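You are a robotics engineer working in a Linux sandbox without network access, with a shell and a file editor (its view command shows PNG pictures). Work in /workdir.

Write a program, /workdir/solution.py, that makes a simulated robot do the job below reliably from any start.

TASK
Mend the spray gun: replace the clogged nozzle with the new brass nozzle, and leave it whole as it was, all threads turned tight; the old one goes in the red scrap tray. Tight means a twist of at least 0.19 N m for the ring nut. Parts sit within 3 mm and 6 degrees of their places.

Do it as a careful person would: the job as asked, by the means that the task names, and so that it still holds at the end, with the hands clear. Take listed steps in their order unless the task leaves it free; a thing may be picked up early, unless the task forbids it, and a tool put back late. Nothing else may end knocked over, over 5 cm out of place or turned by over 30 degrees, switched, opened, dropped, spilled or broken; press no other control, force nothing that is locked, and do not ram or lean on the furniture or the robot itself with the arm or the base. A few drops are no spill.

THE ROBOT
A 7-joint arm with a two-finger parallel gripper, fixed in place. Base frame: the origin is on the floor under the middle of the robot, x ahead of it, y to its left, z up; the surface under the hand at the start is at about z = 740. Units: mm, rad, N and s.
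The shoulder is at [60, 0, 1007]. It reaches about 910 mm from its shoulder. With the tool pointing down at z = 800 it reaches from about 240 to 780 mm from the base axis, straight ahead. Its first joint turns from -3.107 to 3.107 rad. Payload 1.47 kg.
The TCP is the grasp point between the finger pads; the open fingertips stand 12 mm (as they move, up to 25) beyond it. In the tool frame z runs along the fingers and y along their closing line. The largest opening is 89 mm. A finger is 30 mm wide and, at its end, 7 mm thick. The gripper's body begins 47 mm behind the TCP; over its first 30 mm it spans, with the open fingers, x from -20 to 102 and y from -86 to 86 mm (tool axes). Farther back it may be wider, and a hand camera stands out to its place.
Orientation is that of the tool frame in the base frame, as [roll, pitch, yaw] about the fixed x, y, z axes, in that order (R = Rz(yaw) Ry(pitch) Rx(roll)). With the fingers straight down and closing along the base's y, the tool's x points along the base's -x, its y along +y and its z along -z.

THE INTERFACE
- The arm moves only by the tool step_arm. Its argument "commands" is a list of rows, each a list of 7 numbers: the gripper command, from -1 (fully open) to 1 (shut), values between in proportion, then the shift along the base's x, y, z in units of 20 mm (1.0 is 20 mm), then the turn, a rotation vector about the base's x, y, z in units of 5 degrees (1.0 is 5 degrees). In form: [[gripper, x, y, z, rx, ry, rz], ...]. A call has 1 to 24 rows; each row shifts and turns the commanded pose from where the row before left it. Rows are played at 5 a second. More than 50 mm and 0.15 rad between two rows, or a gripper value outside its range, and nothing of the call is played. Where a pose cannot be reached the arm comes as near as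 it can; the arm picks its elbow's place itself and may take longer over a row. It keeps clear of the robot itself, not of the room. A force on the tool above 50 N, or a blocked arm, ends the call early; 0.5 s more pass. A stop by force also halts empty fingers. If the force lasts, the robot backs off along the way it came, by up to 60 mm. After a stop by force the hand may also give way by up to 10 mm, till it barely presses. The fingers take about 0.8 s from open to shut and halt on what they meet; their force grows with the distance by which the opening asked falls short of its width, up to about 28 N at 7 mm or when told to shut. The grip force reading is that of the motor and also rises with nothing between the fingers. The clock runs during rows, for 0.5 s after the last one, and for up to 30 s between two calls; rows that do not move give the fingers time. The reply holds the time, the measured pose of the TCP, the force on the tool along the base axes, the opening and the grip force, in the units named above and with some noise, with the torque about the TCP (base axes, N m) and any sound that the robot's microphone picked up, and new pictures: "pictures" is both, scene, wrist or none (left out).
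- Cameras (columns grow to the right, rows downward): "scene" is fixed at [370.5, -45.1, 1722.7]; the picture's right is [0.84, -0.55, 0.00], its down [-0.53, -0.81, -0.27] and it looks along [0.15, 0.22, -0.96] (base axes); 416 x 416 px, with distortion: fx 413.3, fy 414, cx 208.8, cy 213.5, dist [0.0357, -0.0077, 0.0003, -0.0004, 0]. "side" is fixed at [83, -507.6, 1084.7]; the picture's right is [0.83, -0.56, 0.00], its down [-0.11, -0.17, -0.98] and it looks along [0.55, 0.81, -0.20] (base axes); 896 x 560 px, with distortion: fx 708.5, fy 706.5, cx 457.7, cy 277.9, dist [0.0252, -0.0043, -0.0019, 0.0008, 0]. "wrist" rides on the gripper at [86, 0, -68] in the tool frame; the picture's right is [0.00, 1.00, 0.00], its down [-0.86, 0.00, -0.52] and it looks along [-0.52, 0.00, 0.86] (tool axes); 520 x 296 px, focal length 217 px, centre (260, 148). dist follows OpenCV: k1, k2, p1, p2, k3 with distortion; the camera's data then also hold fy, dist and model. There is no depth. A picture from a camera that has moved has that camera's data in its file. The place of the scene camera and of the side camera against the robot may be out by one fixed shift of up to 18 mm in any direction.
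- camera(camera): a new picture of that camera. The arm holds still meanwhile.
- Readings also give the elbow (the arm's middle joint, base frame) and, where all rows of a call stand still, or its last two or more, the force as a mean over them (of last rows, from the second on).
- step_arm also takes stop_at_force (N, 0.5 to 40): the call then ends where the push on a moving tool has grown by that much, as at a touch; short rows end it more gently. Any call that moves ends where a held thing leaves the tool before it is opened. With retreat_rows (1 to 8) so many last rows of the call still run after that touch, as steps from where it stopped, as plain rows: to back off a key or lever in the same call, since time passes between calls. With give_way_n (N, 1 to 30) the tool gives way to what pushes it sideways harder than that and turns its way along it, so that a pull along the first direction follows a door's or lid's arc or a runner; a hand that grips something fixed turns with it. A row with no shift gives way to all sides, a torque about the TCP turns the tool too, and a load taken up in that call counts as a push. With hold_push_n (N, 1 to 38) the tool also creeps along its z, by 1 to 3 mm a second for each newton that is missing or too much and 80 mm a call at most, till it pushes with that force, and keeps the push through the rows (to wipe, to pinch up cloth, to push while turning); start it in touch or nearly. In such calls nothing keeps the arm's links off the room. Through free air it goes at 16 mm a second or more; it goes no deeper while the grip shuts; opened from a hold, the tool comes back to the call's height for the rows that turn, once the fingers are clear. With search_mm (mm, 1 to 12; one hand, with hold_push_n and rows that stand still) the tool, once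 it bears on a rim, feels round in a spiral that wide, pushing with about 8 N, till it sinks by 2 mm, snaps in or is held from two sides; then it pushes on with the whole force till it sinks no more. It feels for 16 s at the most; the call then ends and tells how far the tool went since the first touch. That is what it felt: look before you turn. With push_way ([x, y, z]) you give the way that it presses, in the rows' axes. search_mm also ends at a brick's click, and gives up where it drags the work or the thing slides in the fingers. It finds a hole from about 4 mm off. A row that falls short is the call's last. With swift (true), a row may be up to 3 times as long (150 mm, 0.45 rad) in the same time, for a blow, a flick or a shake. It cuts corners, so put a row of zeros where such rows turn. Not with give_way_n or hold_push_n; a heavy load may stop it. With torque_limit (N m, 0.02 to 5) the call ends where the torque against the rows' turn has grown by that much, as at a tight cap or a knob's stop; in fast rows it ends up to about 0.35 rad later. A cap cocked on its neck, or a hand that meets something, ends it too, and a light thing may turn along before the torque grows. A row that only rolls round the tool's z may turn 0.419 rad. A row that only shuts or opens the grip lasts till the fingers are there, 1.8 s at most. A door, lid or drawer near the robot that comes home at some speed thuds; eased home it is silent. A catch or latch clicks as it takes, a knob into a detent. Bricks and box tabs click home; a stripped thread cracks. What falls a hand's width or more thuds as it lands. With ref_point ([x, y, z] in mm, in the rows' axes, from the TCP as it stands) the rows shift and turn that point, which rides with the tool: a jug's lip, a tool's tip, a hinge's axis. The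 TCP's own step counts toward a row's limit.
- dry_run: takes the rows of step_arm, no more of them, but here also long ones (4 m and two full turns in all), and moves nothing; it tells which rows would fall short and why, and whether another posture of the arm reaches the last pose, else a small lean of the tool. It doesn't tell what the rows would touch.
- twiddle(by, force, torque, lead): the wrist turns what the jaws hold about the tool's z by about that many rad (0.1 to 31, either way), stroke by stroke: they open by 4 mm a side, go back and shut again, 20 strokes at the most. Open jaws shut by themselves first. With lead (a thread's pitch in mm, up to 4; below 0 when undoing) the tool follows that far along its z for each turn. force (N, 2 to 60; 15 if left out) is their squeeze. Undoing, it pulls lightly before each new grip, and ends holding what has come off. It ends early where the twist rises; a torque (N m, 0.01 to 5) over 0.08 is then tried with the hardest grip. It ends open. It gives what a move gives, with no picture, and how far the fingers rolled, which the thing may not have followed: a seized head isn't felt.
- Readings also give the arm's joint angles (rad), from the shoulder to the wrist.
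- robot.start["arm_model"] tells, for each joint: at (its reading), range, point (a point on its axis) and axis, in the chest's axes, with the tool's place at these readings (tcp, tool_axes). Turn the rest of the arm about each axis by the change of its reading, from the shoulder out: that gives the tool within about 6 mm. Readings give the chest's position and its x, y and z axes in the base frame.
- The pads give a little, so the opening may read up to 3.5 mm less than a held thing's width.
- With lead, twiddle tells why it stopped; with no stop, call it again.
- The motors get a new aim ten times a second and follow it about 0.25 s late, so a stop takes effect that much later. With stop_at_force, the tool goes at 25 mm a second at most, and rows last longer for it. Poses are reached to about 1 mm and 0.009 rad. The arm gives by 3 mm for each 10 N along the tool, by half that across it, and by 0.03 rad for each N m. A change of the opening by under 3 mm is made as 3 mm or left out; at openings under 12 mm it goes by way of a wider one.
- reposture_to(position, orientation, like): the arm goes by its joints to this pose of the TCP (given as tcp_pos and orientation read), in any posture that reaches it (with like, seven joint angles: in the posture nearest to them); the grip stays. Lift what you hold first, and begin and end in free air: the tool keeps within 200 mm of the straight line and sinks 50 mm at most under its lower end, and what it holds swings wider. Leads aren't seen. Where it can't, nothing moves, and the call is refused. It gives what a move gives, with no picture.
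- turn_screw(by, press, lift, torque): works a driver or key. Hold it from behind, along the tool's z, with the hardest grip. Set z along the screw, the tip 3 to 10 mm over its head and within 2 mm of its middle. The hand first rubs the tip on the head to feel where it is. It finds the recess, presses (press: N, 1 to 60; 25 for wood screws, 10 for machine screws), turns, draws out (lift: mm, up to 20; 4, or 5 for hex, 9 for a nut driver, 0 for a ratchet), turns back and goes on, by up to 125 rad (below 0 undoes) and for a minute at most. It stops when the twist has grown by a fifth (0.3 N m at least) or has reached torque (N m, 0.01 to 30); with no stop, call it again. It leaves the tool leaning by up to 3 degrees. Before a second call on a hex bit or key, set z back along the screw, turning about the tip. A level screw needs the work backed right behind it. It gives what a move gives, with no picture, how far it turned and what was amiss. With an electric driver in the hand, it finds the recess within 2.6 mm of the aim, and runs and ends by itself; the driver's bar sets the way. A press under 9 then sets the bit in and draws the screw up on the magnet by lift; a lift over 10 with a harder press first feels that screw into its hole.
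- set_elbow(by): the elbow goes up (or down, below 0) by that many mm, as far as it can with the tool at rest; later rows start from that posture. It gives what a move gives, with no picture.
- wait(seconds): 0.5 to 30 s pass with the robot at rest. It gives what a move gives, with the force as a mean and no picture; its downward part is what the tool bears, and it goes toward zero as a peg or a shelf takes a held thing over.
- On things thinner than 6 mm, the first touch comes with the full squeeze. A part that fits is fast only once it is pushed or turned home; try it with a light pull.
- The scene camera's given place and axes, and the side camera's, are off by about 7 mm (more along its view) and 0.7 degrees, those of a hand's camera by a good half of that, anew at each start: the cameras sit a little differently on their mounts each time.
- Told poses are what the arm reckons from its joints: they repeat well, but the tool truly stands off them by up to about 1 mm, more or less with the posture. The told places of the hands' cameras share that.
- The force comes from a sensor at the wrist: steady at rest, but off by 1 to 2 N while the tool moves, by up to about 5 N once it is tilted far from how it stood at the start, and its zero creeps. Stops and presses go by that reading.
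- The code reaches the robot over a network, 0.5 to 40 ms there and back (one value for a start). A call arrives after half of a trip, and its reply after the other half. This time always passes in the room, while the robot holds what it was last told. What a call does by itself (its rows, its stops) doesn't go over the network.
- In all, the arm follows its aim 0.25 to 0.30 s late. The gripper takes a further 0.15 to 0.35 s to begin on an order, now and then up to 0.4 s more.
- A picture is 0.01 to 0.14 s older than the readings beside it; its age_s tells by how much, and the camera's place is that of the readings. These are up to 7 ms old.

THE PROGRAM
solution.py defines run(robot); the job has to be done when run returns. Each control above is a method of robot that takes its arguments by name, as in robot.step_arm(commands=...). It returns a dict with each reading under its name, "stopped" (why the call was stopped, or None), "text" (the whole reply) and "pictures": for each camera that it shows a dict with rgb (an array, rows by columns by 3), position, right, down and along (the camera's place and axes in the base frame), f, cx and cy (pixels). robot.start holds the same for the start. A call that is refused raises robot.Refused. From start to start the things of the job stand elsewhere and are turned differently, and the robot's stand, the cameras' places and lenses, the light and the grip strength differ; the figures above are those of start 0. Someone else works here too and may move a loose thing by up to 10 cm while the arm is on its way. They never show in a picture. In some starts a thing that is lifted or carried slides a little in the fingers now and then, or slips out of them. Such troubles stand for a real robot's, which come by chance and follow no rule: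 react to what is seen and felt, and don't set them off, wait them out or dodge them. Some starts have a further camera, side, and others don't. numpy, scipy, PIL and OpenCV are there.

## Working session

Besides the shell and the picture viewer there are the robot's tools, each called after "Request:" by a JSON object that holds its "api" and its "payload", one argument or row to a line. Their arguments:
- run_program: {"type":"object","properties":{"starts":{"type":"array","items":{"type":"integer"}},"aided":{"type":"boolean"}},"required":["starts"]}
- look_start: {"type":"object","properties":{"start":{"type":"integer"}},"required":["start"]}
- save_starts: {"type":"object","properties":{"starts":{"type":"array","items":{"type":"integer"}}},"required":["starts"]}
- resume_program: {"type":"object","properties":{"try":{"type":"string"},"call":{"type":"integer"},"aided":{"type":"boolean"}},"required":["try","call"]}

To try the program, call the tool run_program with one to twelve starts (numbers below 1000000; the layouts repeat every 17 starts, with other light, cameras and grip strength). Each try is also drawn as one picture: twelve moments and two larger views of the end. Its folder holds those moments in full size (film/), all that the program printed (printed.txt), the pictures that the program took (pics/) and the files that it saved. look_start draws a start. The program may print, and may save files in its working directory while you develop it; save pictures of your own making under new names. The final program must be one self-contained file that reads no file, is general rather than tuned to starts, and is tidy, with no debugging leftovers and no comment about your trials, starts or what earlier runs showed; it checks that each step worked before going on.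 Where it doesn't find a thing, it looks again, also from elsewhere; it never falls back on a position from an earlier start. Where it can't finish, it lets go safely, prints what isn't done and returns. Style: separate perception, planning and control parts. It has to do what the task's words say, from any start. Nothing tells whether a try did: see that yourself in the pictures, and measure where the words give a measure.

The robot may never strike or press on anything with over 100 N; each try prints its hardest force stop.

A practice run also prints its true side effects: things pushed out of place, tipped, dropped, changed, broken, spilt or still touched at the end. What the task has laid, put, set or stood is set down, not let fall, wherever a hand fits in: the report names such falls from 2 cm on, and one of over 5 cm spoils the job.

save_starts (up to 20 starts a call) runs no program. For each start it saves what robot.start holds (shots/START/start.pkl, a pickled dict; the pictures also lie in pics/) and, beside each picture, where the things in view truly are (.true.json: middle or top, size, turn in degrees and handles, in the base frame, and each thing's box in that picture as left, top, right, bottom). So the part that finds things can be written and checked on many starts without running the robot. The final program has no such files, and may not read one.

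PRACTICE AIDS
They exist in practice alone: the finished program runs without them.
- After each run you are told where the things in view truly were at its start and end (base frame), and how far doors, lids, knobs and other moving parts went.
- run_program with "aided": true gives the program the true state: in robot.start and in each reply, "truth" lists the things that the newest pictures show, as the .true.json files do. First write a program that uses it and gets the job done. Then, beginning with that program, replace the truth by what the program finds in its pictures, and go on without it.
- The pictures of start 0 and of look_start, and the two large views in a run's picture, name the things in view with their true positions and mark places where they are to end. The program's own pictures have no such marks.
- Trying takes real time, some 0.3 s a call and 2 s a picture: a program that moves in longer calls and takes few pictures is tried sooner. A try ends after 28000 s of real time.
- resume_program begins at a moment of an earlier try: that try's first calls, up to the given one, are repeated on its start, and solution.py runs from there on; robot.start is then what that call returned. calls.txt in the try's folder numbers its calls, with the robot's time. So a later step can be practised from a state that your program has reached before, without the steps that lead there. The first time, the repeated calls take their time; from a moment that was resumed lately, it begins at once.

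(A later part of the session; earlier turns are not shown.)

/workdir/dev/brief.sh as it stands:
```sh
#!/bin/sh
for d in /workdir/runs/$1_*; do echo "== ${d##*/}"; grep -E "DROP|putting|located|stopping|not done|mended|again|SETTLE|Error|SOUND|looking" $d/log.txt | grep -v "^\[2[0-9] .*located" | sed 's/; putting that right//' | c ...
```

Request:
{"api": "run_program", "payload": {
  "starts": [21,22,23,24,25,26,27,28,29,30,31,32],
  "aided": true
}}

```text
start 21: the program ran to its end; ended at 343 s after 171 calls; force stops 0; side effects: gun clogged was dropped, not set down; picture: runs/018_start21/film.png
truly, at the start (base frame, mm): plaster spray gun middle [427.0, 363.0, 818.0], turned -73.0 degrees; brass nozzle middle [261.0, 544.0, 758.0], turned -45.0 degrees; air cap middle [416.0, 401.0, 914.0], turned -73.0 degrees; ring nut middle [416.0, 401.0, 893.0], turned -73.0 degrees; clogged nozzle middle [416.0, 401.0, 902.0], turned -73.0 degrees; gun scrap top [616.0, 241.0, 744.0], turned -51.0 degrees; red scrap tray middle [616.0, 241.0, 752.0], turned -51.0 degrees
truly, at the end (base frame, mm): plaster spray gun middle [427.0, 363.0, 818.0], turned -73.0 degrees; brass nozzle middle [261.0, 544.0, 758.0], turned -45.0 degrees; air cap middle [281.0, 419.0, 758.0], turned -53.0 degrees; ring nut middle [328.0, 346.0, 751.0], turned -134.0 degrees; clogged nozzle middle [622.0, 431.0, 751.0], turned -101.0 degrees; gun scrap top [622.0, 234.0, 744.0], turned -56.0 degrees; spares board middle [322.0, 569.0, 751.0], turned -45.0 degrees; red scrap tray middle [622.0, 234.0, 752.0], turned -56.0 degrees; spray gun leaflet middle [701.0, 639.0, 873.0], turned -54.0 degrees

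start 22: the program ran to its end; ended at 362 s after 175 calls; force stops 0; side effects: gun clogged was dropped, not set down; picture: runs/018_start22/film.png
truly, at the start (base frame, mm): plaster spray gun middle [498.0, -182.0, 818.0], turned -160.0 degrees; brass nozzle middle [638.0, 49.0, 751.0], turned -102.0 degrees; air cap middle [536.0, -168.0, 914.0], turned -160.0 degrees; ring nut middle [536.0, -168.0, 893.0], turned -160.0 degrees; clogged nozzle middle [536.0, -168.0, 902.0], turned -160.0 degrees; gun scrap top [555.0, -435.0, 744.0], turned -90.0 degrees
truly, at the end (base frame, mm): plaster spray gun middle [498.0, -182.0, 818.0], turned -160.0 degrees; brass nozzle middle [638.0, 49.0, 751.0], turned -102.0 degrees; air cap middle [441.0, 24.0, 758.0], turned -133.0 degrees; ring nut middle [474.0, -88.0, 751.0], turned 126.0 degrees; clogged nozzle middle [697.0, -289.0, 751.0], turned -25.0 degrees; gun scrap top [555.0, -435.0, 744.0], turned -90.0 degrees; spares board middle [578.0, 65.0, 751.0], turned -99.0 degrees; red scrap tray middle [555.0, -435.0, 752.0], turned -90.0 degrees; spray gun leaflet middle [894.0, -232.0, 873.0], turned -87.0 degrees

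start 23: the program ran to its end; ended at 673 s after 344 calls; force stops 0; side effects: none; picture: runs/018_start23/film.png
truly, at the start (base frame, mm): plaster spray gun middle [640.0, 231.0, 818.0], turned -123.0 degrees; brass nozzle middle [555.0, 459.0, 758.0], turned -75.0 degrees; air cap middle [662.0, 265.0, 914.0], turned -123.0 degrees; ring nut middle [662.0, 265.0, 893.0], turned -123.0 degrees; clogged nozzle middle [662.0, 265.0, 902.0], turned -123.0 degrees; gun scrap top [569.0, 29.0, 744.0], turned -90.0 degrees
truly, at the end (base frame, mm): plaster spray gun middle [640.0, 231.0, 818.0], turned -123.0 degrees; brass nozzle middle [662.0, 265.0, 902.0], turned -60.0 degrees; air cap middle [662.0, 265.0, 914.0], turned -123.0 degrees; ring nut middle [662.0, 265.0, 893.0], turned 147.0 degrees; clogged nozzle middle [571.0, 26.0, 762.0], turned -93.0 degrees; gun scrap top [569.0, 29.0, 744.0], turned -90.0 degrees; red scrap tray middle [569.0, 29.0, 752.0], turned -90.0 degrees; blue work shorts middle [744.0, -227.0, 773.0], its own corners (two of the hem, then the upper outer ends) [[734.0, -272.0, 741.0], [863.0, -263.0, 741.0], [862.0, -159.0, 746.0], [714.0, -133.0, 742.0]], the middle of its top edge [820.0, -206.0, 741.0], 18% lying open; spray gun leaflet middle [876.0, 217.0, 873.0], turned -87.0 degrees

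start 24: the program ran to its end; ended at 270 s after 151 calls; force stops 0; side effects: gun ring is still touched; picture: runs/018_start24/film.png
truly, at the start (base frame, mm): plaster spray gun middle [547.0, 184.0, 818.0], turned -153.0 degrees; brass nozzle middle [607.0, 401.0, 758.0], turned -63.0 degrees; air cap middle [583.0, 203.0, 914.0], turned -153.0 degrees; ring nut middle [583.0, 203.0, 893.0], turned -153.0 degrees; clogged nozzle middle [583.0, 203.0, 902.0], turned -153.0 degrees; gun scrap top [587.0, -26.0, 744.0], turned -90.0 degrees; spares board middle [556.0, 442.0, 751.0], turned -90.0 degrees; red scrap tray middle [587.0, -26.0, 752.0], turned -90.0 degrees
truly, at the end (base frame, mm): plaster spray gun middle [547.0, 184.0, 818.0], turned -153.0 degrees; brass nozzle middle [607.0, 401.0, 758.0], turned -63.0 degrees; air cap middle [583.0, 203.0, 914.0], turned -153.0 degrees; ring nut middle [98.0, 56.0, 151.0], turned -69.0 degrees; clogged nozzle middle [583.0, 203.0, 902.0], turned -153.0 degrees; gun scrap top [587.0, -26.0, 744.0], turned -90.0 degrees; spray gun leaflet middle [847.0, 151.0, 873.0], turned -77.0 degrees; spares board middle [556.0, 442.0, 751.0], turned -90.0 degrees; red scrap tray middle [587.0, -26.0, 752.0], turned -90.0 degrees

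start 25: the program ran to its end; ended at 323 s after 164 calls; force stops 0; side effects: gun clogged was dropped, not set down; picture: runs/018_start25/film.png
truly, at the start (base frame, mm): plaster spray gun middle [634.0, -220.0, 818.0], turned -60.0 degrees; brass nozzle middle [611.0, 92.0, 758.0], turned -176.0 degrees; air cap middle [614.0, -185.0, 914.0], turned -60.0 degrees; ring nut middle [614.0, -185.0, 893.0], turned -60.0 degrees; clogged nozzle middle [614.0, -185.0, 902.0], turned -60.0 degrees; gun scrap top [541.0, -428.0, 744.0], turned -90.0 degrees; spares board middle [580.0, 25.0, 751.0], turned -90.0 degrees
truly, at the end (base frame, mm): plaster spray gun middle [634.0, -220.0, 818.0], turned -60.0 degrees; brass nozzle middle [611.0, 92.0, 758.0], turned -176.0 degrees; air cap middle [485.0, -86.0, 758.0], turned -64.0 degrees; ring nut middle [501.0, -215.0, 751.0], turned -121.0 degrees; clogged nozzle middle [567.0, -436.0, 755.0], turned 133.0 degrees; gun scrap top [541.0, -428.0, 744.0], turned -90.0 degrees; spray gun leaflet middle [880.0, -256.0, 873.0], turned -97.0 degrees; spares board middle [580.0, 25.0, 751.0], turned -90.0 degrees; red scrap tray middle [541.0, -428.0, 752.0], turned -90.0 degrees

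start 26: the program ran to its end; ended at 318 s after 160 calls; force stops 0; side effects: gun clogged was dropped, not set down; picture: runs/018_start26/film.png
truly, at the start (base frame, mm): plaster spray gun middle [648.0, -35.0, 818.0], turned -74.0 degrees; brass nozzle middle [714.0, 207.0, 751.0], turned -97.0 degrees; air cap middle [636.0, 4.0, 914.0], turned -74.0 degrees; ring nut middle [636.0, 4.0, 893.0], turned -74.0 degrees; clogged nozzle middle [636.0, 4.0, 902.0], turned -74.0 degrees; gun scrap top [610.0, -290.0, 744.0], turned -61.0 degrees
truly, at the end (base frame, mm): plaster spray gun middle [648.0, -35.0, 818.0], turned -74.0 degrees; brass nozzle middle [714.0, 207.0, 751.0], turned -97.0 degrees; air cap middle [515.0, -124.0, 758.0], turned -103.0 degrees; ring nut middle [489.0, 3.0, 751.0], turned -15.0 degrees; clogged nozzle middle [531.0, -178.0, 751.0], turned -71.0 degrees; gun scrap top [610.0, -290.0, 744.0], turned -61.0 degrees; spares board middle [636.0, 200.0, 751.0], turned -102.0 degrees; spray gun leaflet middle [885.0, -157.0, 873.0], turned -81.0 degrees; red scrap tray middle [610.0, -290.0, 752.0], turned -61.0 degrees

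start 27: the program ran to its end; ended at 618 s after 299 calls; force stops 0; side effects: none; picture: runs/018_start27/film.png
truly, at the start (base frame, mm): plaster spray gun middle [487.0, 155.0, 818.0], turned -76.0 degrees; brass nozzle middle [616.0, 422.0, 767.0], turned 172.0 degrees; air cap middle [477.0, 194.0, 914.0], turned -76.0 degrees; ring nut middle [477.0, 194.0, 893.0], turned -76.0 degrees; clogged nozzle middle [477.0, 194.0, 902.0], turned -76.0 degrees; gun scrap top [522.0, -77.0, 744.0], turned -129.0 degrees; red scrap tray middle [522.0, -77.0, 752.0], turned -129.0 degrees
truly, at the end (base frame, mm): plaster spray gun middle [487.0, 155.0, 818.0], turned -76.0 degrees; brass nozzle middle [616.0, 422.0, 767.0], turned 172.0 degrees; air cap middle [477.0, 194.0, 914.0], turned -76.0 degrees; ring nut middle [474.0, 216.0, 916.0], turned -169.0 degrees; clogged nozzle middle [477.0, 194.0, 902.0], turned -76.0 degrees; gun scrap top [522.0, -77.0, 744.0], turned -129.0 degrees; red scrap tray middle [522.0, -77.0, 752.0], turned -129.0 degrees; spares board middle [579.0, 390.0, 751.0], turned -89.0 degrees

start 28: the program ran to its end; ended at 675 s after 347 calls; force stops 0; side effects: none; picture: runs/018_start28/film.png
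truly, at the start (base frame, mm): plaster spray gun middle [727.0, 134.0, 818.0], turned -84.0 degrees; brass nozzle middle [614.0, 452.0, 751.0], turned 173.0 degrees; air cap middle [722.0, 174.0, 914.0], turned -84.0 degrees; ring nut middle [722.0, 174.0, 893.0], turned -84.0 degrees; clogged nozzle middle [722.0, 174.0, 902.0], turned -84.0 degrees; gun scrap top [647.0, -129.0, 744.0], turned -93.0 degrees
truly, at the end (base frame, mm): plaster spray gun middle [727.0, 134.0, 818.0], turned -84.0 degrees; brass nozzle middle [722.0, 174.0, 902.0], turned -100.0 degrees; air cap middle [722.0, 174.0, 914.0], turned -85.0 degrees; ring nut middle [723.0, 174.0, 893.0], turned -165.0 degrees; clogged nozzle middle [647.0, -128.0, 755.0], turned -88.0 degrees; gun scrap top [647.0, -129.0, 744.0], turned -93.0 degrees; red scrap tray middle [647.0, -129.0, 752.0], turned -93.0 degrees; blue work shorts middle [794.0, -327.0, 773.0], its own corners (two of the hem, then the upper outer ends) [[784.0, -372.0, 741.0], [913.0, -363.0, 741.0], [912.0, -259.0, 746.0], [764.0, -233.0, 742.0]], the middle of its top edge [870.0, -306.0, 741.0], 18% lying open; spray gun leaflet middle [948.0, 136.0, 873.0], turned -94.0 degrees

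start 29: the program ran to its end; ended at 330 s after 170 calls; force stops 0; side effects: none; picture: runs/018_start29/film.png
truly, at the start (base frame, mm): plaster spray gun middle [572.0, 149.0, 818.0], turned -69.0 degrees; brass nozzle middle [615.0, 436.0, 767.0], turned 94.0 degrees; air cap middle [557.0, 187.0, 914.0], turned -69.0 degrees; ring nut middle [557.0, 187.0, 893.0], turned -69.0 degrees; clogged nozzle middle [557.0, 187.0, 902.0], turned -69.0 degrees; gun scrap top [533.0, -62.0, 744.0], turned -77.0 degrees; red scrap tray middle [533.0, -62.0, 752.0], turned -77.0 degrees
truly, at the end (base frame, mm): plaster spray gun middle [572.0, 149.0, 818.0], turned -69.0 degrees; brass nozzle middle [615.0, 436.0, 767.0], turned 94.0 degrees; air cap middle [557.0, 187.0, 914.0], turned -69.0 degrees; ring nut middle [557.0, 187.0, 904.0], turned -141.0 degrees; clogged nozzle middle [557.0, 187.0, 902.0], turned -69.0 degrees; gun scrap top [533.0, -62.0, 744.0], turned -77.0 degrees; spares board middle [573.0, 389.0, 751.0], turned -94.0 degrees

start 30: the program ran to its end; ended at 432 s after 206 calls; force stops 0; side effects: none; picture: runs/018_start30/film.png
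truly, at the start (base frame, mm): plaster spray gun middle [568.0, 190.0, 818.0], turned -52.0 degrees; brass nozzle middle [539.0, 408.0, 751.0], turned 114.0 degrees; air cap middle [543.0, 222.0, 914.0], turned -52.0 degrees; ring nut middle [543.0, 222.0, 893.0], turned -52.0 degrees; clogged nozzle middle [543.0, 222.0, 902.0], turned -52.0 degrees; gun scrap top [603.0, -14.0, 744.0], turned -83.0 degrees
truly, at the end (base frame, mm): plaster spray gun middle [568.0, 190.0, 818.0], turned -52.0 degrees; brass nozzle middle [539.0, 408.0, 751.0], turned 114.0 degrees; air cap middle [543.0, 222.0, 914.0], turned -52.0 degrees; ring nut middle [543.0, 222.0, 904.0], turned -116.0 degrees; clogged nozzle middle [543.0, 222.0, 902.0], turned -52.0 degrees; gun scrap top [603.0, -14.0, 744.0], turned -83.0 degrees; spares board middle [600.0, 442.0, 751.0], turned -68.0 degrees; red scrap tray middle [603.0, -14.0, 752.0], turned -83.0 degrees; spray gun leaflet middle [866.0, 161.0, 873.0], turned -82.0 degrees

start 31: the program ran to its end; ended at 508 s after 253 calls; force stops 0; side effects: none; picture: runs/018_start31/film.png
truly, at the start (base frame, mm): plaster spray gun middle [519.0, 157.0, 818.0], turned -90.0 degrees; brass nozzle middle [554.0, 348.0, 758.0], turned 131.0 degrees; air cap middle [519.0, 197.0, 914.0], turned -90.0 degrees; ring nut middle [519.0, 197.0, 893.0], turned -90.0 degrees; clogged nozzle middle [519.0, 197.0, 902.0], turned -90.0 degrees; gun scrap top [548.0, -73.0, 744.0], turned -121.0 degrees
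truly, at the end (base frame, mm): plaster spray gun middle [519.0, 157.0, 818.0], turned -90.0 degrees; brass nozzle middle [519.0, 197.0, 902.0], turned 77.0 degrees; air cap middle [519.0, 197.0, 914.0], turned 89.0 degrees; ring nut middle [519.0, 197.0, 893.0], turned -85.0 degrees; clogged nozzle middle [550.0, -73.0, 762.0], turned -120.0 degrees; gun scrap top [548.0, -73.0, 744.0], turned -121.0 degrees; red scrap tray middle [548.0, -73.0, 752.0], turned -121.0 degrees; blue work shorts middle [744.0, -327.0, 773.0], its own corners (two of the hem, then the upper outer ends) [[734.0, -372.0, 741.0], [863.0, -363.0, 741.0], [862.0, -259.0, 746.0], [714.0, -233.0, 742.0]], the middle of its top edge [820.0, -306.0, 741.0], 18% lying open; spray gun leaflet middle [877.0, 113.0, 873.0], turned -101.0 degrees

start 32: the program ran to its end; ended at 615 s after 302 calls; force stops 0; side effects: none; picture: runs/018_start32/film.png
truly, at the start (base frame, mm): plaster spray gun middle [683.0, -59.0, 818.0], turned -52.0 degrees; brass nozzle middle [582.0, 238.0, 758.0], turned 10.0 degrees; air cap middle [658.0, -27.0, 914.0], turned -52.0 degrees; ring nut middle [658.0, -27.0, 893.0], turned -52.0 degrees; clogged nozzle middle [658.0, -27.0, 902.0], turned -52.0 degrees; gun scrap top [621.0, -281.0, 744.0], turned -86.0 degrees
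truly, at the end (base frame, mm): plaster spray gun middle [683.0, -59.0, 818.0], turned -52.0 degrees; brass nozzle middle [658.0, -27.0, 902.0], turned -109.0 degrees; air cap middle [658.0, -27.0, 914.0], turned -52.0 degrees; ring nut middle [658.0, -27.0, 893.0], turned -99.0 degrees; clogged nozzle middle [622.0, -282.0, 762.0], turned -81.0 degrees; gun scrap top [621.0, -281.0, 744.0], turned -86.0 degrees; red scrap tray middle [621.0, -281.0, 752.0], turned -86.0 degrees; spray gun leaflet middle [926.0, -173.0, 873.0], turned -91.0 degrees; blue work shorts middle [794.0, -527.0, 773.0], its own corners (two of the hem, then the upper outer ends) [[784.0, -572.0, 741.0], [913.0, -563.0, 741.0], [912.0, -459.0, 746.0], [764.0, -433.0, 742.0]], the middle of its top edge [870.0, -506.0, 741.0], 18% lying open
```

```bash
cd /workdir && ls && wc -l src/*.py && dev/brief.sh 018 | cut -c1-220 | head -150
```

```text
__pycache__
dev
pics
runs
shots
solution.py
src
start0
  124 src/00_head.py
  146 src/10_models.py
  102 src/11_things.py
  116 src/20_view.py
  137 src/21_calib.py
  106 src/22_fit.py
  120 src/23_find.py
  326 src/30_plan.py
  124 src/40_arm.py
  560 src/50_job.py
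 1861 total
== 018_start21
[68 122s] DROP ring nut [290.2 325.  996.3] -> ([328.0, 346.0, 751.0], -134.0, 0)
[69 124s] the ring nut has slipped out
[77 139s] located ring nut [328.  346.9 749. ] 2.6 -52
[86 161s] DROP air cap [239.8 425.3 971.1] -> ([281.0, 419.0, 758.0], -53.0, 0)
[87 163s] the air cap has slipped out
[95 178s] located air cap [281.3 419.9 757.5] 0.0 -62
[104 197s] DROP clogged nozzle [482.  349.  970.8] -> ([427.0, 391.0, 914.0], -74.0, 0)
[105 198s] the clogged nozzle has slipped out
[169 339s] stopping: the clogged nozzle can't be found
[171 343s] not done: the clogged nozzle isn't in the tray; the brass nozzle isn't on the gun; the air cap and the ring nut aren't 
== 018_start22
[69 126s] DROP ring nut [440.2 -50.2 996.4] -> ([474.0, -88.0, 751.0], 126.0, 0)
[70 127s] the ring nut has slipped out
[78 143s] located ring nut [473.2 -87.1 749.9] 1.8 178
[86 160s] DROP air cap [ 535.  -167.3  966.6] -> ([537.0, -169.0, 914.0], -162.0, 0)
[87 162s] the air cap has slipped out
[91 168s] located air cap [ 535.9 -167.6  913.6] 1.2 80
[110 210s] DROP clogged nozzle [ 542.8 -256.1  971.9] -> ([694.0, -288.0, 751.0], 155.0, 90)
[111 211s] the clogged nozzle has slipped out
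[169 345s] located clogged nozzle [ 474.9 -129.8  744.2] 90.7 136
[173 358s] stopping: there is no room to take the clogged nozzle
[175 362s] not done: the clogged nozzle isn't in the tray; the brass nozzle isn't on the gun; the air cap and the ring nut aren't 
== 018_start23
[90 169s] DROP clogged nozzle [661.6 264.3 958. ] -> ([662.0, 265.0, 902.0], -124.0, 0)
[91 171s] the clogged nozzle has slipped out
[95 177s] located clogged nozzle [661.1 263.9 903.3] 2.5 -17
[118 222s] DROP brass nozzle [661.3 264.2 972.2] -> ([653.0, 280.0, 914.0], -88.0, 0)
[119 223s] the brass nozzle has slipped out
[123 231s] located brass nozzle [653.  279.  913.7] 0.9 -171
[148 283s] DROP air cap [661.4 264.2 972.3] -> ([571.0, 271.0, 757.0], 166.0, 100)
[149 284s] the air cap has slipped out
[161 311s] located air cap [570.7 269.8 758.6] 100.6 -105
[169 329s] the jaws didn't shut on the air cap
[173 336s] located air cap [564.9 270.8 758.1] 102.3 -101
[180 352s] the jaws didn't shut on the air cap
[184 359s] located air cap [564.  269.3 757.7] 99.5 -101
[198 386s] located air cap [438.7 198.9 756.8] 100.3 -101
[212 418s] located air cap [389.1  99.8 758.1] 0.3 62
[231 459s] the ring nut isn't where it was
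[235 465s] located ring nut [511.1 301.9 750.6] 1.8 169
[243 480s] DROP ring nut [522.2 299.6 997. ] -> ([546.0, 406.0, 751.0], 153.0, 180)
[244 482s] the ring nut has slipped out
[252 497s] located ring nut [545.8 405.3 751.5] 177.0 5
[266 525s] located ring nut [465.9 298.4 767.7] 90.2 -120
[281 557s] located ring nut [364.7 198.7 750.4] 1.2 -173
[344 673s] the spray gun is mended
== 018_start24
[70 127s] DROP ring nut [512.  261.2 997. ] -> ([105.0, 59.0, 158.0], -53.0, 21)
[71 128s] the ring nut has slipped out
[133 247s] the hand didn't get to its place
[135 249s] the hand didn't get to its place
[137 252s] the hand didn't get to its place
[139 254s] the hand didn't get to its place
[141 257s] the hand didn't get to its place
[143 260s] the hand didn't get to its place
[145 262s] the hand didn't get to its place
[147 265s] the hand didn't get to its place
[149 268s] the hand didn't get to its place
[149 268s] stopping: one step went wrong too often
[151 270s] not done: the clogged nozzle isn't in the tray; the brass nozzle isn't on the gun; the air cap and the ring nut aren't 
== 018_start25
[68 126s] DROP ring nut [ 495.3 -196.6  997.2] -> ([501.0, -215.0, 751.0], -121.0, 0)
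[69 128s] the ring nut has slipped out
[73 135s] located ring nut [ 500.8 -215.4  750.5] 1.1 -133
[81 151s] the air cap has slipped out
[85 157s] located air cap [ 613.5 -185.3  914. ] 0.6 135
[93 177s] DROP air cap [464.7 -75.5 972.1] -> ([485.0, -86.0, 758.0], -64.0, 0)
[94 178s] the air cap has slipped out
[98 185s] located air cap [484.8 -87.1 758. ] 0.4 139
[106 201s] the clogged nozzle has slipped out
[110 208s] located clogged nozzle [ 614.5 -185.2  903.3] 1.2 20
[118 225s] DROP clogged nozzle [ 569.7 -337.8  972.8] -> ([578.0, -300.0, 751.0], -59.0, 90)
[119 226s] the clogged nozzle has slipped out
[144 279s] located clogged nozzle [ 578.5 -300.5  751.7] 90.0 31
[152 296s] the clogged nozzle has slipped out
[158 305s] located clogged nozzle [ 567.3 -436.9  756.1] 89.9 43
[162 318s] stopping: there is no room to take the clogged nozzle
[164 323s] not done: the clogged nozzle isn't in the tray; the brass nozzle isn't on the gun; the air cap and the ring nut aren't 
== 018_start26
[70 128s] DROP ring nut [519.6   0.5 997.4] -> ([489.0, 3.0, 751.0], -15.0, 180)
[71 129s] the ring nut has slipped out
[75 136s] located ring nut [489.8   2.7 750.7] 176.9 58
[95 178s] DROP clogged nozzle [ 621.5 -172.4  971.7] -> ([531.0, -178.0, 751.0], -71.0, 90)
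[96 180s] the clogged nozzle has slipped out
[158 313s] stopping: the clogged nozzle can't be found
[160 318s] not done: the clogged nozzle isn't in the tray; the brass nozzle isn't on the gun; the air cap and the ring nut aren't 
== 018_start27
[70 143s] DROP ring nut [446.  271.8 998.1] -> ([474.0, 216.0, 916.0], -169.0, 67)
[71 145s] the ring nut has slipped out
[139 289s] SETTLE [-1.5  1.5 -0.8] [ 0.2  0.3 -0. ]
[143 295s] SETTLE [-2.8  1.8 -1. ] [-0.2  0.2 -0. ]
[147 300s] SETTLE [-2.1  7.1 -1.2] [-0.2  0.8 -0.5]
[151 306s] SETTLE [-3.2  5.8 -1.1] [ 0.5 -0.2 -0.2]
[153 308s] located ring nut [ 716.4 -251.6  755.3] 98.7 137
[156 315s] SETTLE [-2.7  4.9 -1.8] [-0.7  0.3 -0.2]
[158 317s] the spray gun isn't where it was; looking for it
[172 347s] the spray gun isn't where it was; looking for it
[186 378s] the spray gun isn't where it was; looking for it
[200 408s] the spray gun isn't where it was; looking for it
[214 438s] the spray gun isn't where it was; looking for it
[228 469s] the spray gun isn't where it was; looking for it
[242 500s] the spray gun isn't where it was; looking for it
[256 531s] the spray gun isn't where it was; looking for it
[270 562s] SETTLE [-0.2 -0.2  0.2] [ 0.1 -0.3  1.2]
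[272 563s] the spray gun isn't where it was; looking for it
[286 594s] the spray gun isn't where it was; looking for it
[297 615s] stopping: the spray gun doesn't stay where it is seen
[299 618s] not done: the clogged nozzle isn't in the tray; the brass nozzle isn't on the gun; the air cap and the ring nut aren't 
== 018_start28
[82 147s] DROP air cap [616.3 207.9 971.7] -> ([628.0, 192.0, 757.0], -85.0, 100)
[83 149s] the air cap has slipped out
[87 155s] located air cap [627.4 191.5 757.2] 100.5 -175
[96 176s] DROP clogged nozzle [676.5  -7.5 973.3] -> ([597.0, 10.0, 751.0], -87.0, 90)
[97 177s] the clogged nozzle has slipped out
[114 211s] located clogged nozzle [596.4  10.2 751. ] 90.2 3
[142 260s] located brass nozzle [464.2 325.1 750.2] 88.5 82
[156 290s] located brass nozzle [440.2 274.  757.6] 0.5 150
[164 305s] DROP brass nozzle [690.8 183.4 971.8] -> ([561.0, 178.0, 751.0], 106.0, 90)
[165 306s] the brass nozzle has slipped out
[177 331s] located brass nozzle [559.4 178.4 750.9] 90.5 -164
[191 355s] located brass nozzle [463.4 152.  751.5] 90.7 -104
[205 385s] located brass nozzle [414.1  75.2 757.9] 0.3 33
[217 408s] search [-0.1  0.6 -0.1] [0.2 0.  0.7] stopped in row 2: it sank and bears again, or is held from two sides; the command
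[238 451s] located air cap [489.5 175.6 757.8] 0.0 -91
[246 469s] DROP air cap [720.1 173.7 972.2] -> ([448.0, 47.0, 758.0], -6.0, 0)
[247 470s] the air cap has slipped out
[270 517s] located air cap [447.8  47.7 757.9] 0.0 -62
[347 674s] the spray gun is mended
== 018_start29
[71 126s] DROP ring nut [500.5 171.7 997.4] -> ([557.0, 187.0, 904.0], -141.0, 0)
[72 128s] the ring nut has slipped out
[168 326s] stopping: the ring nut can't be found
[170 330s] not done: the clogged nozzle isn't in the tray; the brass nozzle isn't on the gun; the air cap and the ring nut aren't 
== 018_start30
[68 125s] DROP ring nut [491.1 192.9 997.1] -> ([543.0, 222.0, 904.0], -116.0, 0)
[69 127s] the ring nut has slipped out
[105 205s] SETTLE [ 0.6 -0.1  0.6] [-2.   2.4 -4.6]
[117 229s] located ring nut [601.8 147.  767.7] 88.9 -132
[123 240s] the fingers met something on the way to the air cap
[127 246s] located air cap [542.8 220.8 914.3] 1.5 -14
[132 257s] the fingers met something on the way to the air cap
[136 266s] located air cap [542.9 220.7 914.2] 0.9 -6
[141 278s] the fingers met something on the way to the air cap
[145 286s] located air cap [543.1 220.9 914.5] 1.3 6
[150 298s] the fingers met something on the way to the air cap
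[154 308s] located air cap [543.  220.8 914.7] 0.9 -2
[159 320s] the fingers met something on the way to the air cap
[163 328s] located air cap [542.8 220.7 914.6] 1.7 -20
[168 340s] the fingers met something on the way to the air cap
```

```bash
cd /workdir && cat src/50_job.py
```

```text
# ============================================================================
# The job
# ============================================================================

TRIES = 10
STROKE = 4.0          # the turn of one stroke on the ring nut
SNUG = 0.12           # the twist that tells that the ring nut has met its seat
TIGHT = 0.30          # the twist that it is given
TIGHT_ENOUGH = 0.22   # the least that counts, with a margin for the sensor


class Mishap(Exception):
    """A step went wrong in a way that can be put right."""


def persevere(step, *arguments):
    """Does a step, and again after each mishap."""
    for _ in range(TRIES):
        try:
            return step(*arguments)
        except Mishap as mishap:
            print(f"{mishap}; putting that right")
    raise Trouble("one step went wrong too often")


class Job:
    def __init__(self, robot):
        self.arm = Arm(robot)
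        self.site = Site()
        self.load = None
        self.hints = {}          # for parts whose place isn't known: spots to look at first
        self.last_seen = {}
        self.first_views = []    # the bench as it was at the start
        self.scrapped = False
        self.whole = self.tight = True

    # -- getting about ---------------------------------------------------------

    def travel(self, goal):
        arm = self.arm
        arrived = arm.move(*self.site.route(arm.aim, arm.roll, goal, arm.width, self.load))
        self.check_hold()
        if not arrived or np.linalg.norm(arm.tool.p - goal.p) > 12:
            self.rise()
            raise Mishap("the hand didn't get to its place")
        arm.settle()

    def rise(self, by=HOVER):
        self.arm.move(within_reach(backed_off(self.arm.aim, by)), step=15)
        self.check_hold()

    def check_hold(self):
        if self.load and not self.arm.holds(self.load.grasp.width):
            lost, self.load = self.load, None
            self.hints[lost.part] = [at_height(self.arm.tool.p, self.site.level)]
            self.arm.open(lost.grasp.opening)
            raise Mishap(f"the {lost.part.name} has slipped out")

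    # -- finding things --------------------------------------------------------

    def views_from(self, poses):
        """Pictures from poses high above everything on the bench."""
        arm, views = self.arm, []
        arm.move(within_reach(Pose(at_height(arm.aim.p, max(arm.aim.p[2], self.site.level + 290)), arm.aim.R)))
        for pose in poses:
            arm.move(pose)
            views.append(arm.look())
        return views

    def survey(self, centre):
        return self.views_from(survey_poses(centre, self.site.level, math.copysign(1, self.arm.roll)))

    def survey_centres(self, first):
        """Where to survey: around `first`, then to its left and right, and further round."""
        return [SHOULDER + radius_of(first) * heading(np.clip(azimuth(first) + aside, -1.4, 1.4))
                for aside in (0, 0.45, -0.45, 0.9, -0.9)]

    def get_bearings(self):
        """Calibrates the hand camera, maps the bench, and finds the gun and the tray."""
        arm, site = self.arm, self.site
        arm.raise_elbow()
        sightings = [find_gun([view], site.level) for view in (arm.look(), arm.overview())]
        sighting = max(filter(None, sightings), key=lambda fit: fit.support, default=None)
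        for centre in self.survey_centres(sighting.pose.p if sighting else arm.tool.p):
            views = self.survey(centre)
            try:
                arm.mount, site.bench.level, points = calibrate(views, centre, site.level)
            except Trouble as trouble:
                print(f"{trouble}; looking from elsewhere")
                continue
            site.bench.extend(views, points)
            self.first_views += views
            fits = find_gun(views, site.level), find_tray(views, site.bench), find_board(views, site.bench)
            site.gun, site.tray, site.board = (fit.pose if fit else old for fit, old
                                               in zip(fits, (site.gun, site.tray, site.board)))
            if site.gun and site.tray:
                break
        else:
            raise Trouble("the spray gun and the scrap tray weren't both found")
        site.map_open_bench()
        self.hints[NEW_NOZZLE] = site.unexplained(part_spots(NEW_NOZZLE, views, site.bench), NEW_NOZZLE)[:3]
        side = math.copysign(1, arm.roll)
        close = [self.look_at_gun(side * roll) for roll in (2.0, 0.4, -1.2)]
        arm.mount, site.bench.level, _ = calibrate(views + close, centre, site.level)
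        site.gun = Pose(at_height(site.gun.p, site.level), site.gun.R)
        site.gun = fit_model(gun_with(site.mounted), site.gun, close, freedom((4, 4, 1), (0, 0, 0.05)), reach=5).pose
        dbg("calib", arm.mount.p, site.level, site.gun.p)

    def look_at_gun(self, roll):
        """Brings the hand over the gun's head and measures where the gun stands.  Returns the picture."""
        arm, site = self.arm, self.site
        for _ in range(TRIES):
            self.travel(within_reach(hand_at(site.gun.p + HEAD_HOVER * UP, roll)))
            view = arm.look()
            arm.zero_force()
            self.check_hold()
            screens = [(self.load.part.model, arm.tool * self.load.pose)] if self.load else []
            fit = fit_model(gun_with(site.mounted), site.gun, [view], SLIDING, reach=6, screens=screens)
            dbg("gun", fit.pose.p, fit.pose.p - site.gun.p, round(math.degrees(fit.pose.yaw), 1), round(fit.support, 2))
            if fit.support < 0.33:
                self.search_gun(view)
            else:
                moved, site.gun = flat_distance(fit.pose.p, site.gun.p), fit.pose
                if moved < 4:
                    return view
        raise Trouble("the spray gun doesn't stay where it is seen")

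    def search_gun(self, view):
        print("the spray gun isn't where it was; looking for it")
        site = self.site
        views = itertools.chain([[view]], map(self.survey, self.survey_centres(site.gun.p)))
        fit = next(filter(None, (find_gun(some, site.gun.p[2]) for some in views)), None)
        if fit is None:
            raise Trouble("the spray gun can't be found")
        site.gun = fit.pose

    def look_at_tray(self):
        """Brings the hand over the tray and measures where it stands.  Returns the picture."""
        arm, site = self.arm, self.site
        for _ in range(TRIES):
            self.travel(within_reach(hand_at(site.tray.p + 120 * UP, np.clip(arm.roll, -1.5, 1.5))))
            view = arm.look()
            self.check_hold()
            surveys = map(self.survey, self.survey_centres(site.tray.p))
            fits = (find_tray(views, site.bench) for views in itertools.chain([[view]], surveys))
            fit = next(filter(None, fits), None)
            dbg("tray", fit and (fit.pose.p - site.tray.p, round(fit.support, 2)))
            if fit is None:
                break
            moved, site.tray = flat_distance(fit.pose.p, site.tray.p), fit.pose
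            if moved < 10:
                return view
        raise Trouble("the scrap tray can't be found")

    def two_views(self, spot, first):
        """Pictures of a spot from two sides, the `first` roll and another, from as near as there is room."""
        arm, site = self.arm, self.site
        for height in (105, 150, 230, 290):
            tools = [within_reach(hand_at(spot + height * UP, roll))
                     for roll in (first, first - math.copysign(1.7, first))]
            rooms = np.array([site.room(tool, arm.width) for tool in line_of_poses(tools[0], first, tools[1], 30, 0.2)])
            if rooms[:, 0].min() > 12 and rooms[:, 1].max() < 40:
                break
        views = []
        for tool in tools:
            self.travel(tool)
            views.append(arm.look())
        return views

    def examine(self, part, spot):
        """Looks closely at a spot.  Returns the part's pose if it lies there or near by."""
        site = self.site
        for _ in range(3):
            views = self.two_views(spot, np.clip(self.arm.roll, -1.9, 1.9))
            board = find_board(views, site.bench)
            site.board = board.pose if board else site.board
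            spots = site.unexplained(part_spots(part, views, site.bench), part)[:3]
            spots = around(spot, 10) if part is OLD_NOZZLE else spots
            spots = [at_height(near, z) for near in spots if flat_distance(near, spot) < 200
                     for z in {site.level, site.support(near)}]
            fit = find_part(part, spots, views, site.things(part))
            dbg("examine", part.name, spot, spots[:3], fit and round(fit.support, 2))
            if fit is None or flat_distance(part.middle(fit.pose), spot) < 35:
                break
            spot = at_height(part.middle(fit.pose), site.level)
        return fit and fit.pose

    def examine_head(self, *parts):
        """The poses of these parts on the gun's head; None for one that isn't there."""
        site = self.site
        views = self.two_views(at_height(site.gun.p, site.gun.p[2] + HEAD_HOVER - 105), site.handle_roll())
        screens = [(part.model, part.on_gun(site.gun)) for part in parts]
        site.gun = fit_model(GUN, site.gun, views, SLIDING, reach=6, screens=screens).pose
        fits = [find_on_head(part, site.gun, views, site.things(part)) for part in parts]
        for part, fit in zip(parts, fits): dbg("head", part.name, site.gun.p, fit and (fit.pose.p - part.on_gun(site.gun).p, round(math.degrees(fit.pose.lean), 1), round(math.degrees(wrap(fit.pose.yaw - site.gun.yaw)), 1), round(fit.support, 2)))
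        return [fit and fit.pose for fit in fits]

    def likely_spots(self, part, hints):
        """Spots to look at for a part, as they come up.  The old nozzle has the bench's colour and shows as a change."""
        site = self.site
        if part is OLD_NOZZLE:
            for _ in range(2):
                in_tray = find_scrap(self.look_at_tray(), site.tray)
                yield from [] if in_tray is None else [in_tray]
                views = self.views_from([view.tool for view in self.first_views])
                views = [mark_changes(view, first, site.level) for view, first in zip(views, self.first_views)]
                yield from site.unexplained(part_spots(part, views, site.bench), part)[:4]
        else:
            yield from hints
            for centre in self.survey_centres(hints[0] if hints else site.gun.p):
                yield from site.unexplained(part_spots(part, self.survey(centre), site.bench), part)[:4]

    def locate(self, part):
        """Finds a loose part, wherever it has got to."""
        site, hints = self.site, self.hints.get(part, [])
        pose = self.examine_head(part)[0] if any(flat_distance(spot, site.gun.p) < 45 for spot in hints) else None
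        pose = pose or next(filter(None, (self.examine(part, spot) for spot in self.likely_spots(part, hints))), None)
        if pose is None:
            raise Trouble(f"the {part.name} can't be found")
        if part.keyed and part in self.last_seen and pose.R[:, 0] @ self.last_seen[part].R[:, 0] < 0:
            pose = pose * Pose.upright((0, 0, 0), math.pi)
        site.loose[part] = pose
        dbg("located", part.name, part.middle(pose), round(math.degrees(pose.lean), 1), round(math.degrees(bearing(pose.axis))))

    def forget(self, part):
        """Keeps a part's place as no more than a hint."""
        self.last_seen[part] = self.site.loose.pop(part)
        self.hints[part] = [at_height(part.middle(self.last_seen[part]), self.site.level)]

    # -- taking and setting down -----------------------------------------------

    def grip(self, part, pose, grasp):
        """Goes in to a grasp, shuts the jaws and checks that the part is between them."""
        arm, tool = self.arm, grasp.tool
        start = arm.aim
        arm.move(backed_off(tool, min(36.0, (tool.p - start.p) @ tool.axis)), step=15)
        if arm.feel(tool, force=4.0):
            if (tool.p - arm.tool.p) @ tool.axis > 3:
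                arm.move(start, step=10)
                raise Mishap(f"the fingers met something on the way to the {part.name}")
            arm.move(backed_off(arm.aim, 1.5))
        in_hand = arm.tool.inverse() * pose
        arm.shut()
        if not arm.holds(grasp.width):
            arm.open(grasp.opening)
            arm.move(start, step=10)
            raise Mishap(f"the jaws didn't shut on the {part.name}")
        self.load = Load(part, in_hand.shifted([0, -part.middle(in_hand)[1], 0]), grasp)

    def draw_off(self, part):
        """Lifts a held part straight off the gun's head, giving way where it binds."""
        arm = self.arm
        for _ in range(4):
            arm.comply()
            bound = arm.feel(Pose(at_height(arm.aim.p, self.site.gun.p[2] + HEAD_HOVER), arm.aim.R), force=5.0)
            self.check_hold()
            if not bound or arm.tool.p[2] > self.site.gun.p[2] + HEAD_HOVER - 8:
                return
        raise Trouble(f"the {part.name} is stuck on the gun")

    def pick_loose(self, part, grasp):
        """Takes a loose part, after a last look from just behind the grasp."""
        arm, site = self.arm, self.site
        pose = site.loose[part]
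        arm.open(grasp.opening)
        site.failed.append(grasp.tool)
        self.travel(within_reach(backed_off(grasp.tool, HOVER)))
        ways = freedom((4, 4, 0), (0, 0, 0.15 if part.keyed or is_lying(pose) else 0))
        fit = fit_model(part.model, pose, [arm.look()], ways, reach=8, screens=site.things(part), pivot=part.height / 2)
        shift = part.middle(fit.pose) - part.middle(pose)
        dbg("pick", grasp.kind, part.name, shift, round(fit.support, 2), round(roll_of(grasp.tool), 2), round(math.degrees(yaw_and_tilt(grasp.tool.R)[1])), grasp.opening, np.array(site.room(grasp.tool, grasp.opening, part)))
        self.forget(part)
        if fit.support < 0.25 or np.linalg.norm(shift) > 5:
            raise Mishap(f"the {part.name} isn't where it was")
        arm.zero_force()
        self.grip(part, fit.pose, dataclasses.replace(grasp, tool=grasp.tool.shifted(shift)))
        site.failed.pop()
        if site.is_on_head(pose):
            self.draw_off(part)
        else:
            self.rise()

    def pick_from_gun(self, part):
        arm, site = self.arm, self.site
        roll = -STROKE / 2 if part is RING else site.handle_roll()
        arm.open(part.width + OPENING)
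        self.look_at_gun(roll)
        pose = part.on_gun(site.gun)
        if part is not RING:
            site.mounted.remove(part)
            site.loose[part] = pose
            self.forget(part)
        self.grip(part, pose, Grasp(hand_at(pose.p + part.hold * UP, roll), part.width))
        if part is RING:
            self.unscrew()
            site.mounted.remove(part)
        self.draw_off(part)

    def pick(self, part, to_fit=False):
        """Takes a part from wherever it is.  One that is `to_fit` is first moved and stood up as need be."""
        arm, site = self.arm, self.site
        if self.load and to_fit and self.load.grasp.kind != "axial":
            self.park()
        if self.load:
            return
        if part in site.mounted:
            return self.pick_from_gun(part)
        for _ in range(TRIES):
            if part not in site.loose:
                self.locate(part)
            pose = site.loose[part]
            grasp = site.grasp(part, pose, arm.roll, to_fit)
            if grasp is None:
                raise Trouble(f"there is no room to take the {part.name}")
            self.pick_loose(part, grasp)
            if grasp.kind == "axial" or not to_fit:
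                return
            self.park(quarter_turned(pose.R, grasp.tool) if grasp.kind == "turning" else None)
            self.forget(part)
        raise Trouble(f"the {part.name} can't be stood up")

    def set_down(self, way, level):
        """Lowers the held part till it stands on the level, lets go of it and backs off."""
        arm, site, tool, part = self.arm, self.site, way.tool, self.load.part
        site.failed.append(tool)
        self.travel(tool.shifted(30 * UP))
        touched = arm.feel(tool.shifted(-8 * UP))
        self.check_hold()
        dbg("set down", part.name, touched, arm.tool.p - tool.p, round(roll_of(tool), 2), round(math.degrees(yaw_and_tilt(tool.R)[1])))
        if not touched or arm.tool.p[2] > tool.p[2] + 20:
            arm.move(tool.shifted(HOVER * UP), step=15)
            raise Mishap(f"the {part.name} didn't come to stand where it should")
        site.failed.pop()
        pose = arm.tool * self.load.pose
        site.loose[part] = part.resting(righted(pose.R) if is_upright(pose) else pose.R,
                                        at_height(part.middle(pose), level))
        self.load = None
        arm.open(way.opening)
        self.rise()

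    def park(self, axes=None):
        """Sets the held part down on a free spot on the robot's side, as it is held or with the given axes."""
        arm, site = self.arm, self.site
        if axes is None:
            held = arm.tool * self.load.pose
            axes = righted(held.R) if is_upright(held) else held.R
        near = arm.tool.p - 80 * heading(azimuth(arm.tool.p))
        self.set_down(site.parking(self.load, axes, near, arm.roll), site.level)

    # -- the ring nut ----------------------------------------------------------

    def regrip(self, back):
        self.arm.open(RING.width + 10)
        self.arm.spin(back)
        self.arm.shut()

    def unscrew(self):
        """Undoes the ring nut stroke by stroke, till a light pull lifts it."""
        arm = self.arm
        for _ in range(14):
            arm.comply()
            arm.spin(STROKE / 2 - arm.roll, lead=PITCH)
            arm.comply()
            top, height = arm.aim, arm.tool.p[2]
            dbg("unscrew", arm.tool.p, arm.force)
            arm.feel(top.shifted(7 * UP), force=4.0)
            if arm.tool.p[2] > height + 1.5:
                return
            self.check_hold()
            arm.move(top)
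            self.regrip(-STROKE)
        raise Trouble("the ring nut doesn't come off")

    def screw_on(self):
        """Runs the ring nut down its thread.  Returns whether it turned far enough before it got snug."""
        arm, turned = self.arm, 0.0
        for _ in range(12):
            arm.comply(push=2.0)
            before = arm.roll
            free = arm.spin(-STROKE / 2 - before, rate=0.3 if turned < 14 else 0.14, lead=PITCH, torque_limit=SNUG)
            turned += before - arm.roll
            dbg("screw", arm.tool.p, arm.force, round(arm.twist, 2), round(turned, 2), arm.reply["stopped"])
            if not free:
                return turned > 0.7 * math.tau * RING.entry / PITCH
            arm.comply()
            self.regrip(STROKE)
        return False

    def tighten(self):
        """Turns the snug ring nut on in small steps, pressing the gun on the bench.  Returns the twist reached."""
        arm, most = self.arm, 0.0
        if arm.roll < 0.6 - STROKE / 2:
            self.regrip(1.0)
        arm.comply(push=5.0)
        for _ in range(20):
            arm.spin(-0.04)
            arm.rest()
            most = max(most, arm.twist)
            dbg("tight", round(arm.twist, 2), round(roll_of(arm.tool), 3), arm.force, arm.width)
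            if most > TIGHT - 0.015:
                break
        return most

    # -- the steps of the job --------------------------------------------------

    def take_off(self, part):
        """Takes a part off the gun and puts it on the bench."""
        site = self.site
        if not (self.load or part in site.mounted):
            self.locate(part)
            if not site.is_on_head(site.loose[part]):
                return
        self.pick(part)
        self.park()

    def scrap(self):
        """Sets the old nozzle down in the middle of the tray."""
        arm, site = self.arm, self.site
        self.pick(OLD_NOZZLE)
        held = arm.tool * self.load.pose
        self.look_at_tray()
        way = next(site.set_downs(self.load, held.R, site.tray.p + TRAY_FLOOR * UP, arm.roll), None)
        if way is None:
            self.park()
            raise Mishap("the old nozzle doesn't go into the tray as it is held")
        self.set_down(way, site.level + TRAY_FLOOR)
        self.scrapped = True

    def check_scrap(self):
        """Sees that the old nozzle is in the tray, and puts it there if it isn't."""
        if not self.scrapped:
            self.scrap()
        if find_scrap(self.look_at_tray(), self.site.tray) is None:
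            self.scrapped = False
            self.site.loose.pop(OLD_NOZZLE, None)
            raise Mishap("the old nozzle isn't in the tray")

    def dispose(self):
        """Gets rid of the old nozzle.  Once it is off the gun, the mending goes on even if it can't be taken up."""
        site = self.site
        try:
            persevere(self.check_scrap)
        except Trouble as trouble:
            if self.load or OLD_NOZZLE in site.mounted or self.examine_head(OLD_NOZZLE)[0]:
                raise
            print(trouble)
            self.scrapped = find_scrap(self.look_at_tray(), site.tray) is not None

    def measure_hold(self, view):
        """Measures how the held part sits in the jaws.  Returns whether it could."""
        fit = find_in_jaws(self.load.part, self.load.pose, view)
        dbg("hold", self.load.part.name, self.load.pose.p, fit and ((view.tool.inverse() * fit.pose).p, round(math.degrees(wrap(fit.pose.yaw - (view.tool * self.load.pose).yaw)), 1), round(fit.support, 2)))
        if fit:
            self.load.pose = view.tool.inverse() * fit.pose
        return fit is not None

    def set_on(self, roll):
        """Lowers the held part onto the gun's head, feeling for its place.  Returns whether it got there."""
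        arm, site, part = self.arm, self.site, self.load.part
        top = arm.aim.p[2]
        tool = site.seating(self.load, roll).shifted(part.entry * UP)
        arm.move(Pose(at_height(tool.p, top), tool.R))
        for _ in range(4):
            for _ in range(2):
                touched = arm.feel(Pose(at_height(arm.aim.p, tool.p[2] - 5), arm.aim.R))
                self.check_hold()
                if arm.tool.p[2] < tool.p[2] + 2.5:
                    break
            dbg("set on", part.name, touched, arm.tool.p - tool.p, arm.force)
            if arm.tool.p[2] > tool.p[2] + 2.5:
                arm.search()
                self.check_hold()
                dbg("search", arm.tool.p - tool.p, arm.force, arm.reply["stopped"])
            self.measure_hold(arm.look())
            tool = site.seating(self.load, roll).shifted(part.entry * UP)
            if touched and arm.tool.p[2] < tool.p[2] + 2.5:
                return True
        return False

    def install(self, part):
        """Puts a part on the gun's head and sees that it sits right."""
        arm, site = self.arm, self.site
        self.pick(part, to_fit=True)
        roll = roll_of(site.seating(self.load, STROKE / 2 if part is RING else np.clip(arm.roll, -0.6, 0.6)))
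        if not (self.measure_hold(self.look_at_gun(roll)) and self.set_on(roll)):
            self.draw_off(part)
            self.park()
            self.forget(part)
            raise Mishap(f"the {part.name} didn't go on")
        if part is RING:
            self.tight = self.screw_on() and self.tighten() >= TIGHT_ENOUGH
        arm.comply()
        self.load = None
        arm.open(part.width + OPENING)
        site.mounted.append(part)
        if part is RING:
            return
        pose, = self.examine_head(part)
        if not (pose and site.is_seated(part, pose, 2.5)):
            site.mounted.remove(part)
            site.loose[part] = pose or part.on_gun(site.gun)
            if pose is None:
                self.forget(part)
            raise Mishap(f"the {part.name} doesn't sit right")

    def check_head(self):
        """Sees whether the cap and the ring nut sit right."""
        poses = self.examine_head(CAP, RING)
        self.whole = all(pose and self.site.is_seated(part, pose, 4.5) for part, pose in zip((CAP, RING), poses))

    def open_head(self):
        self.tight = self.whole = False
        persevere(self.take_off, RING)
        persevere(self.take_off, CAP)

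    def close_head(self):
        persevere(self.install, CAP)
        persevere(self.install, RING)
        persevere(self.check_head)

    def mend(self):
        persevere(self.get_bearings)
        persevere(self.locate, NEW_NOZZLE)
        self.open_head()
        self.dispose()
        persevere(self.install, NEW_NOZZLE)
        self.close_head()
        for _ in range(2):
            if not (self.whole and self.tight):
                print("the head isn't whole and tight; opening it again")
                self.open_head()
                self.close_head()
        self.dispose()

    def leave(self):
        """Sets down whatever is still held, and takes the hand clear."""
        arm = self.arm
        with contextlib.suppress(Trouble):
            if self.load and self.load.part not in self.site.mounted:
                persevere(lambda: self.load and self.park())
        arm.open(max(arm.width + OPENING, 50))
        arm.move(within_reach(Pose(at_height(arm.aim.p, max(arm.aim.p[2], self.site.level + 290)), arm.aim.R)))

    def undone(self):
        checks = {"the clogged nozzle isn't in the tray": self.scrapped,
                  "the brass nozzle isn't on the gun": NEW_NOZZLE in self.site.mounted,
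                  "the air cap and the ring nut aren't both in place": self.whole,
                  "the ring nut isn't tight": self.tight}
        return [words for words, done in checks.items() if not done]


def run(robot):
    job = Job(robot)
    try:
        job.mend()
    except (Trouble, robot.Refused) as trouble:
        print(f"stopping: {trouble}")
    with contextlib.suppress(robot.Refused):
        job.leave()
    print("not done: " + "; ".join(job.undone()) if job.undone() else "the spray gun is mended")
```

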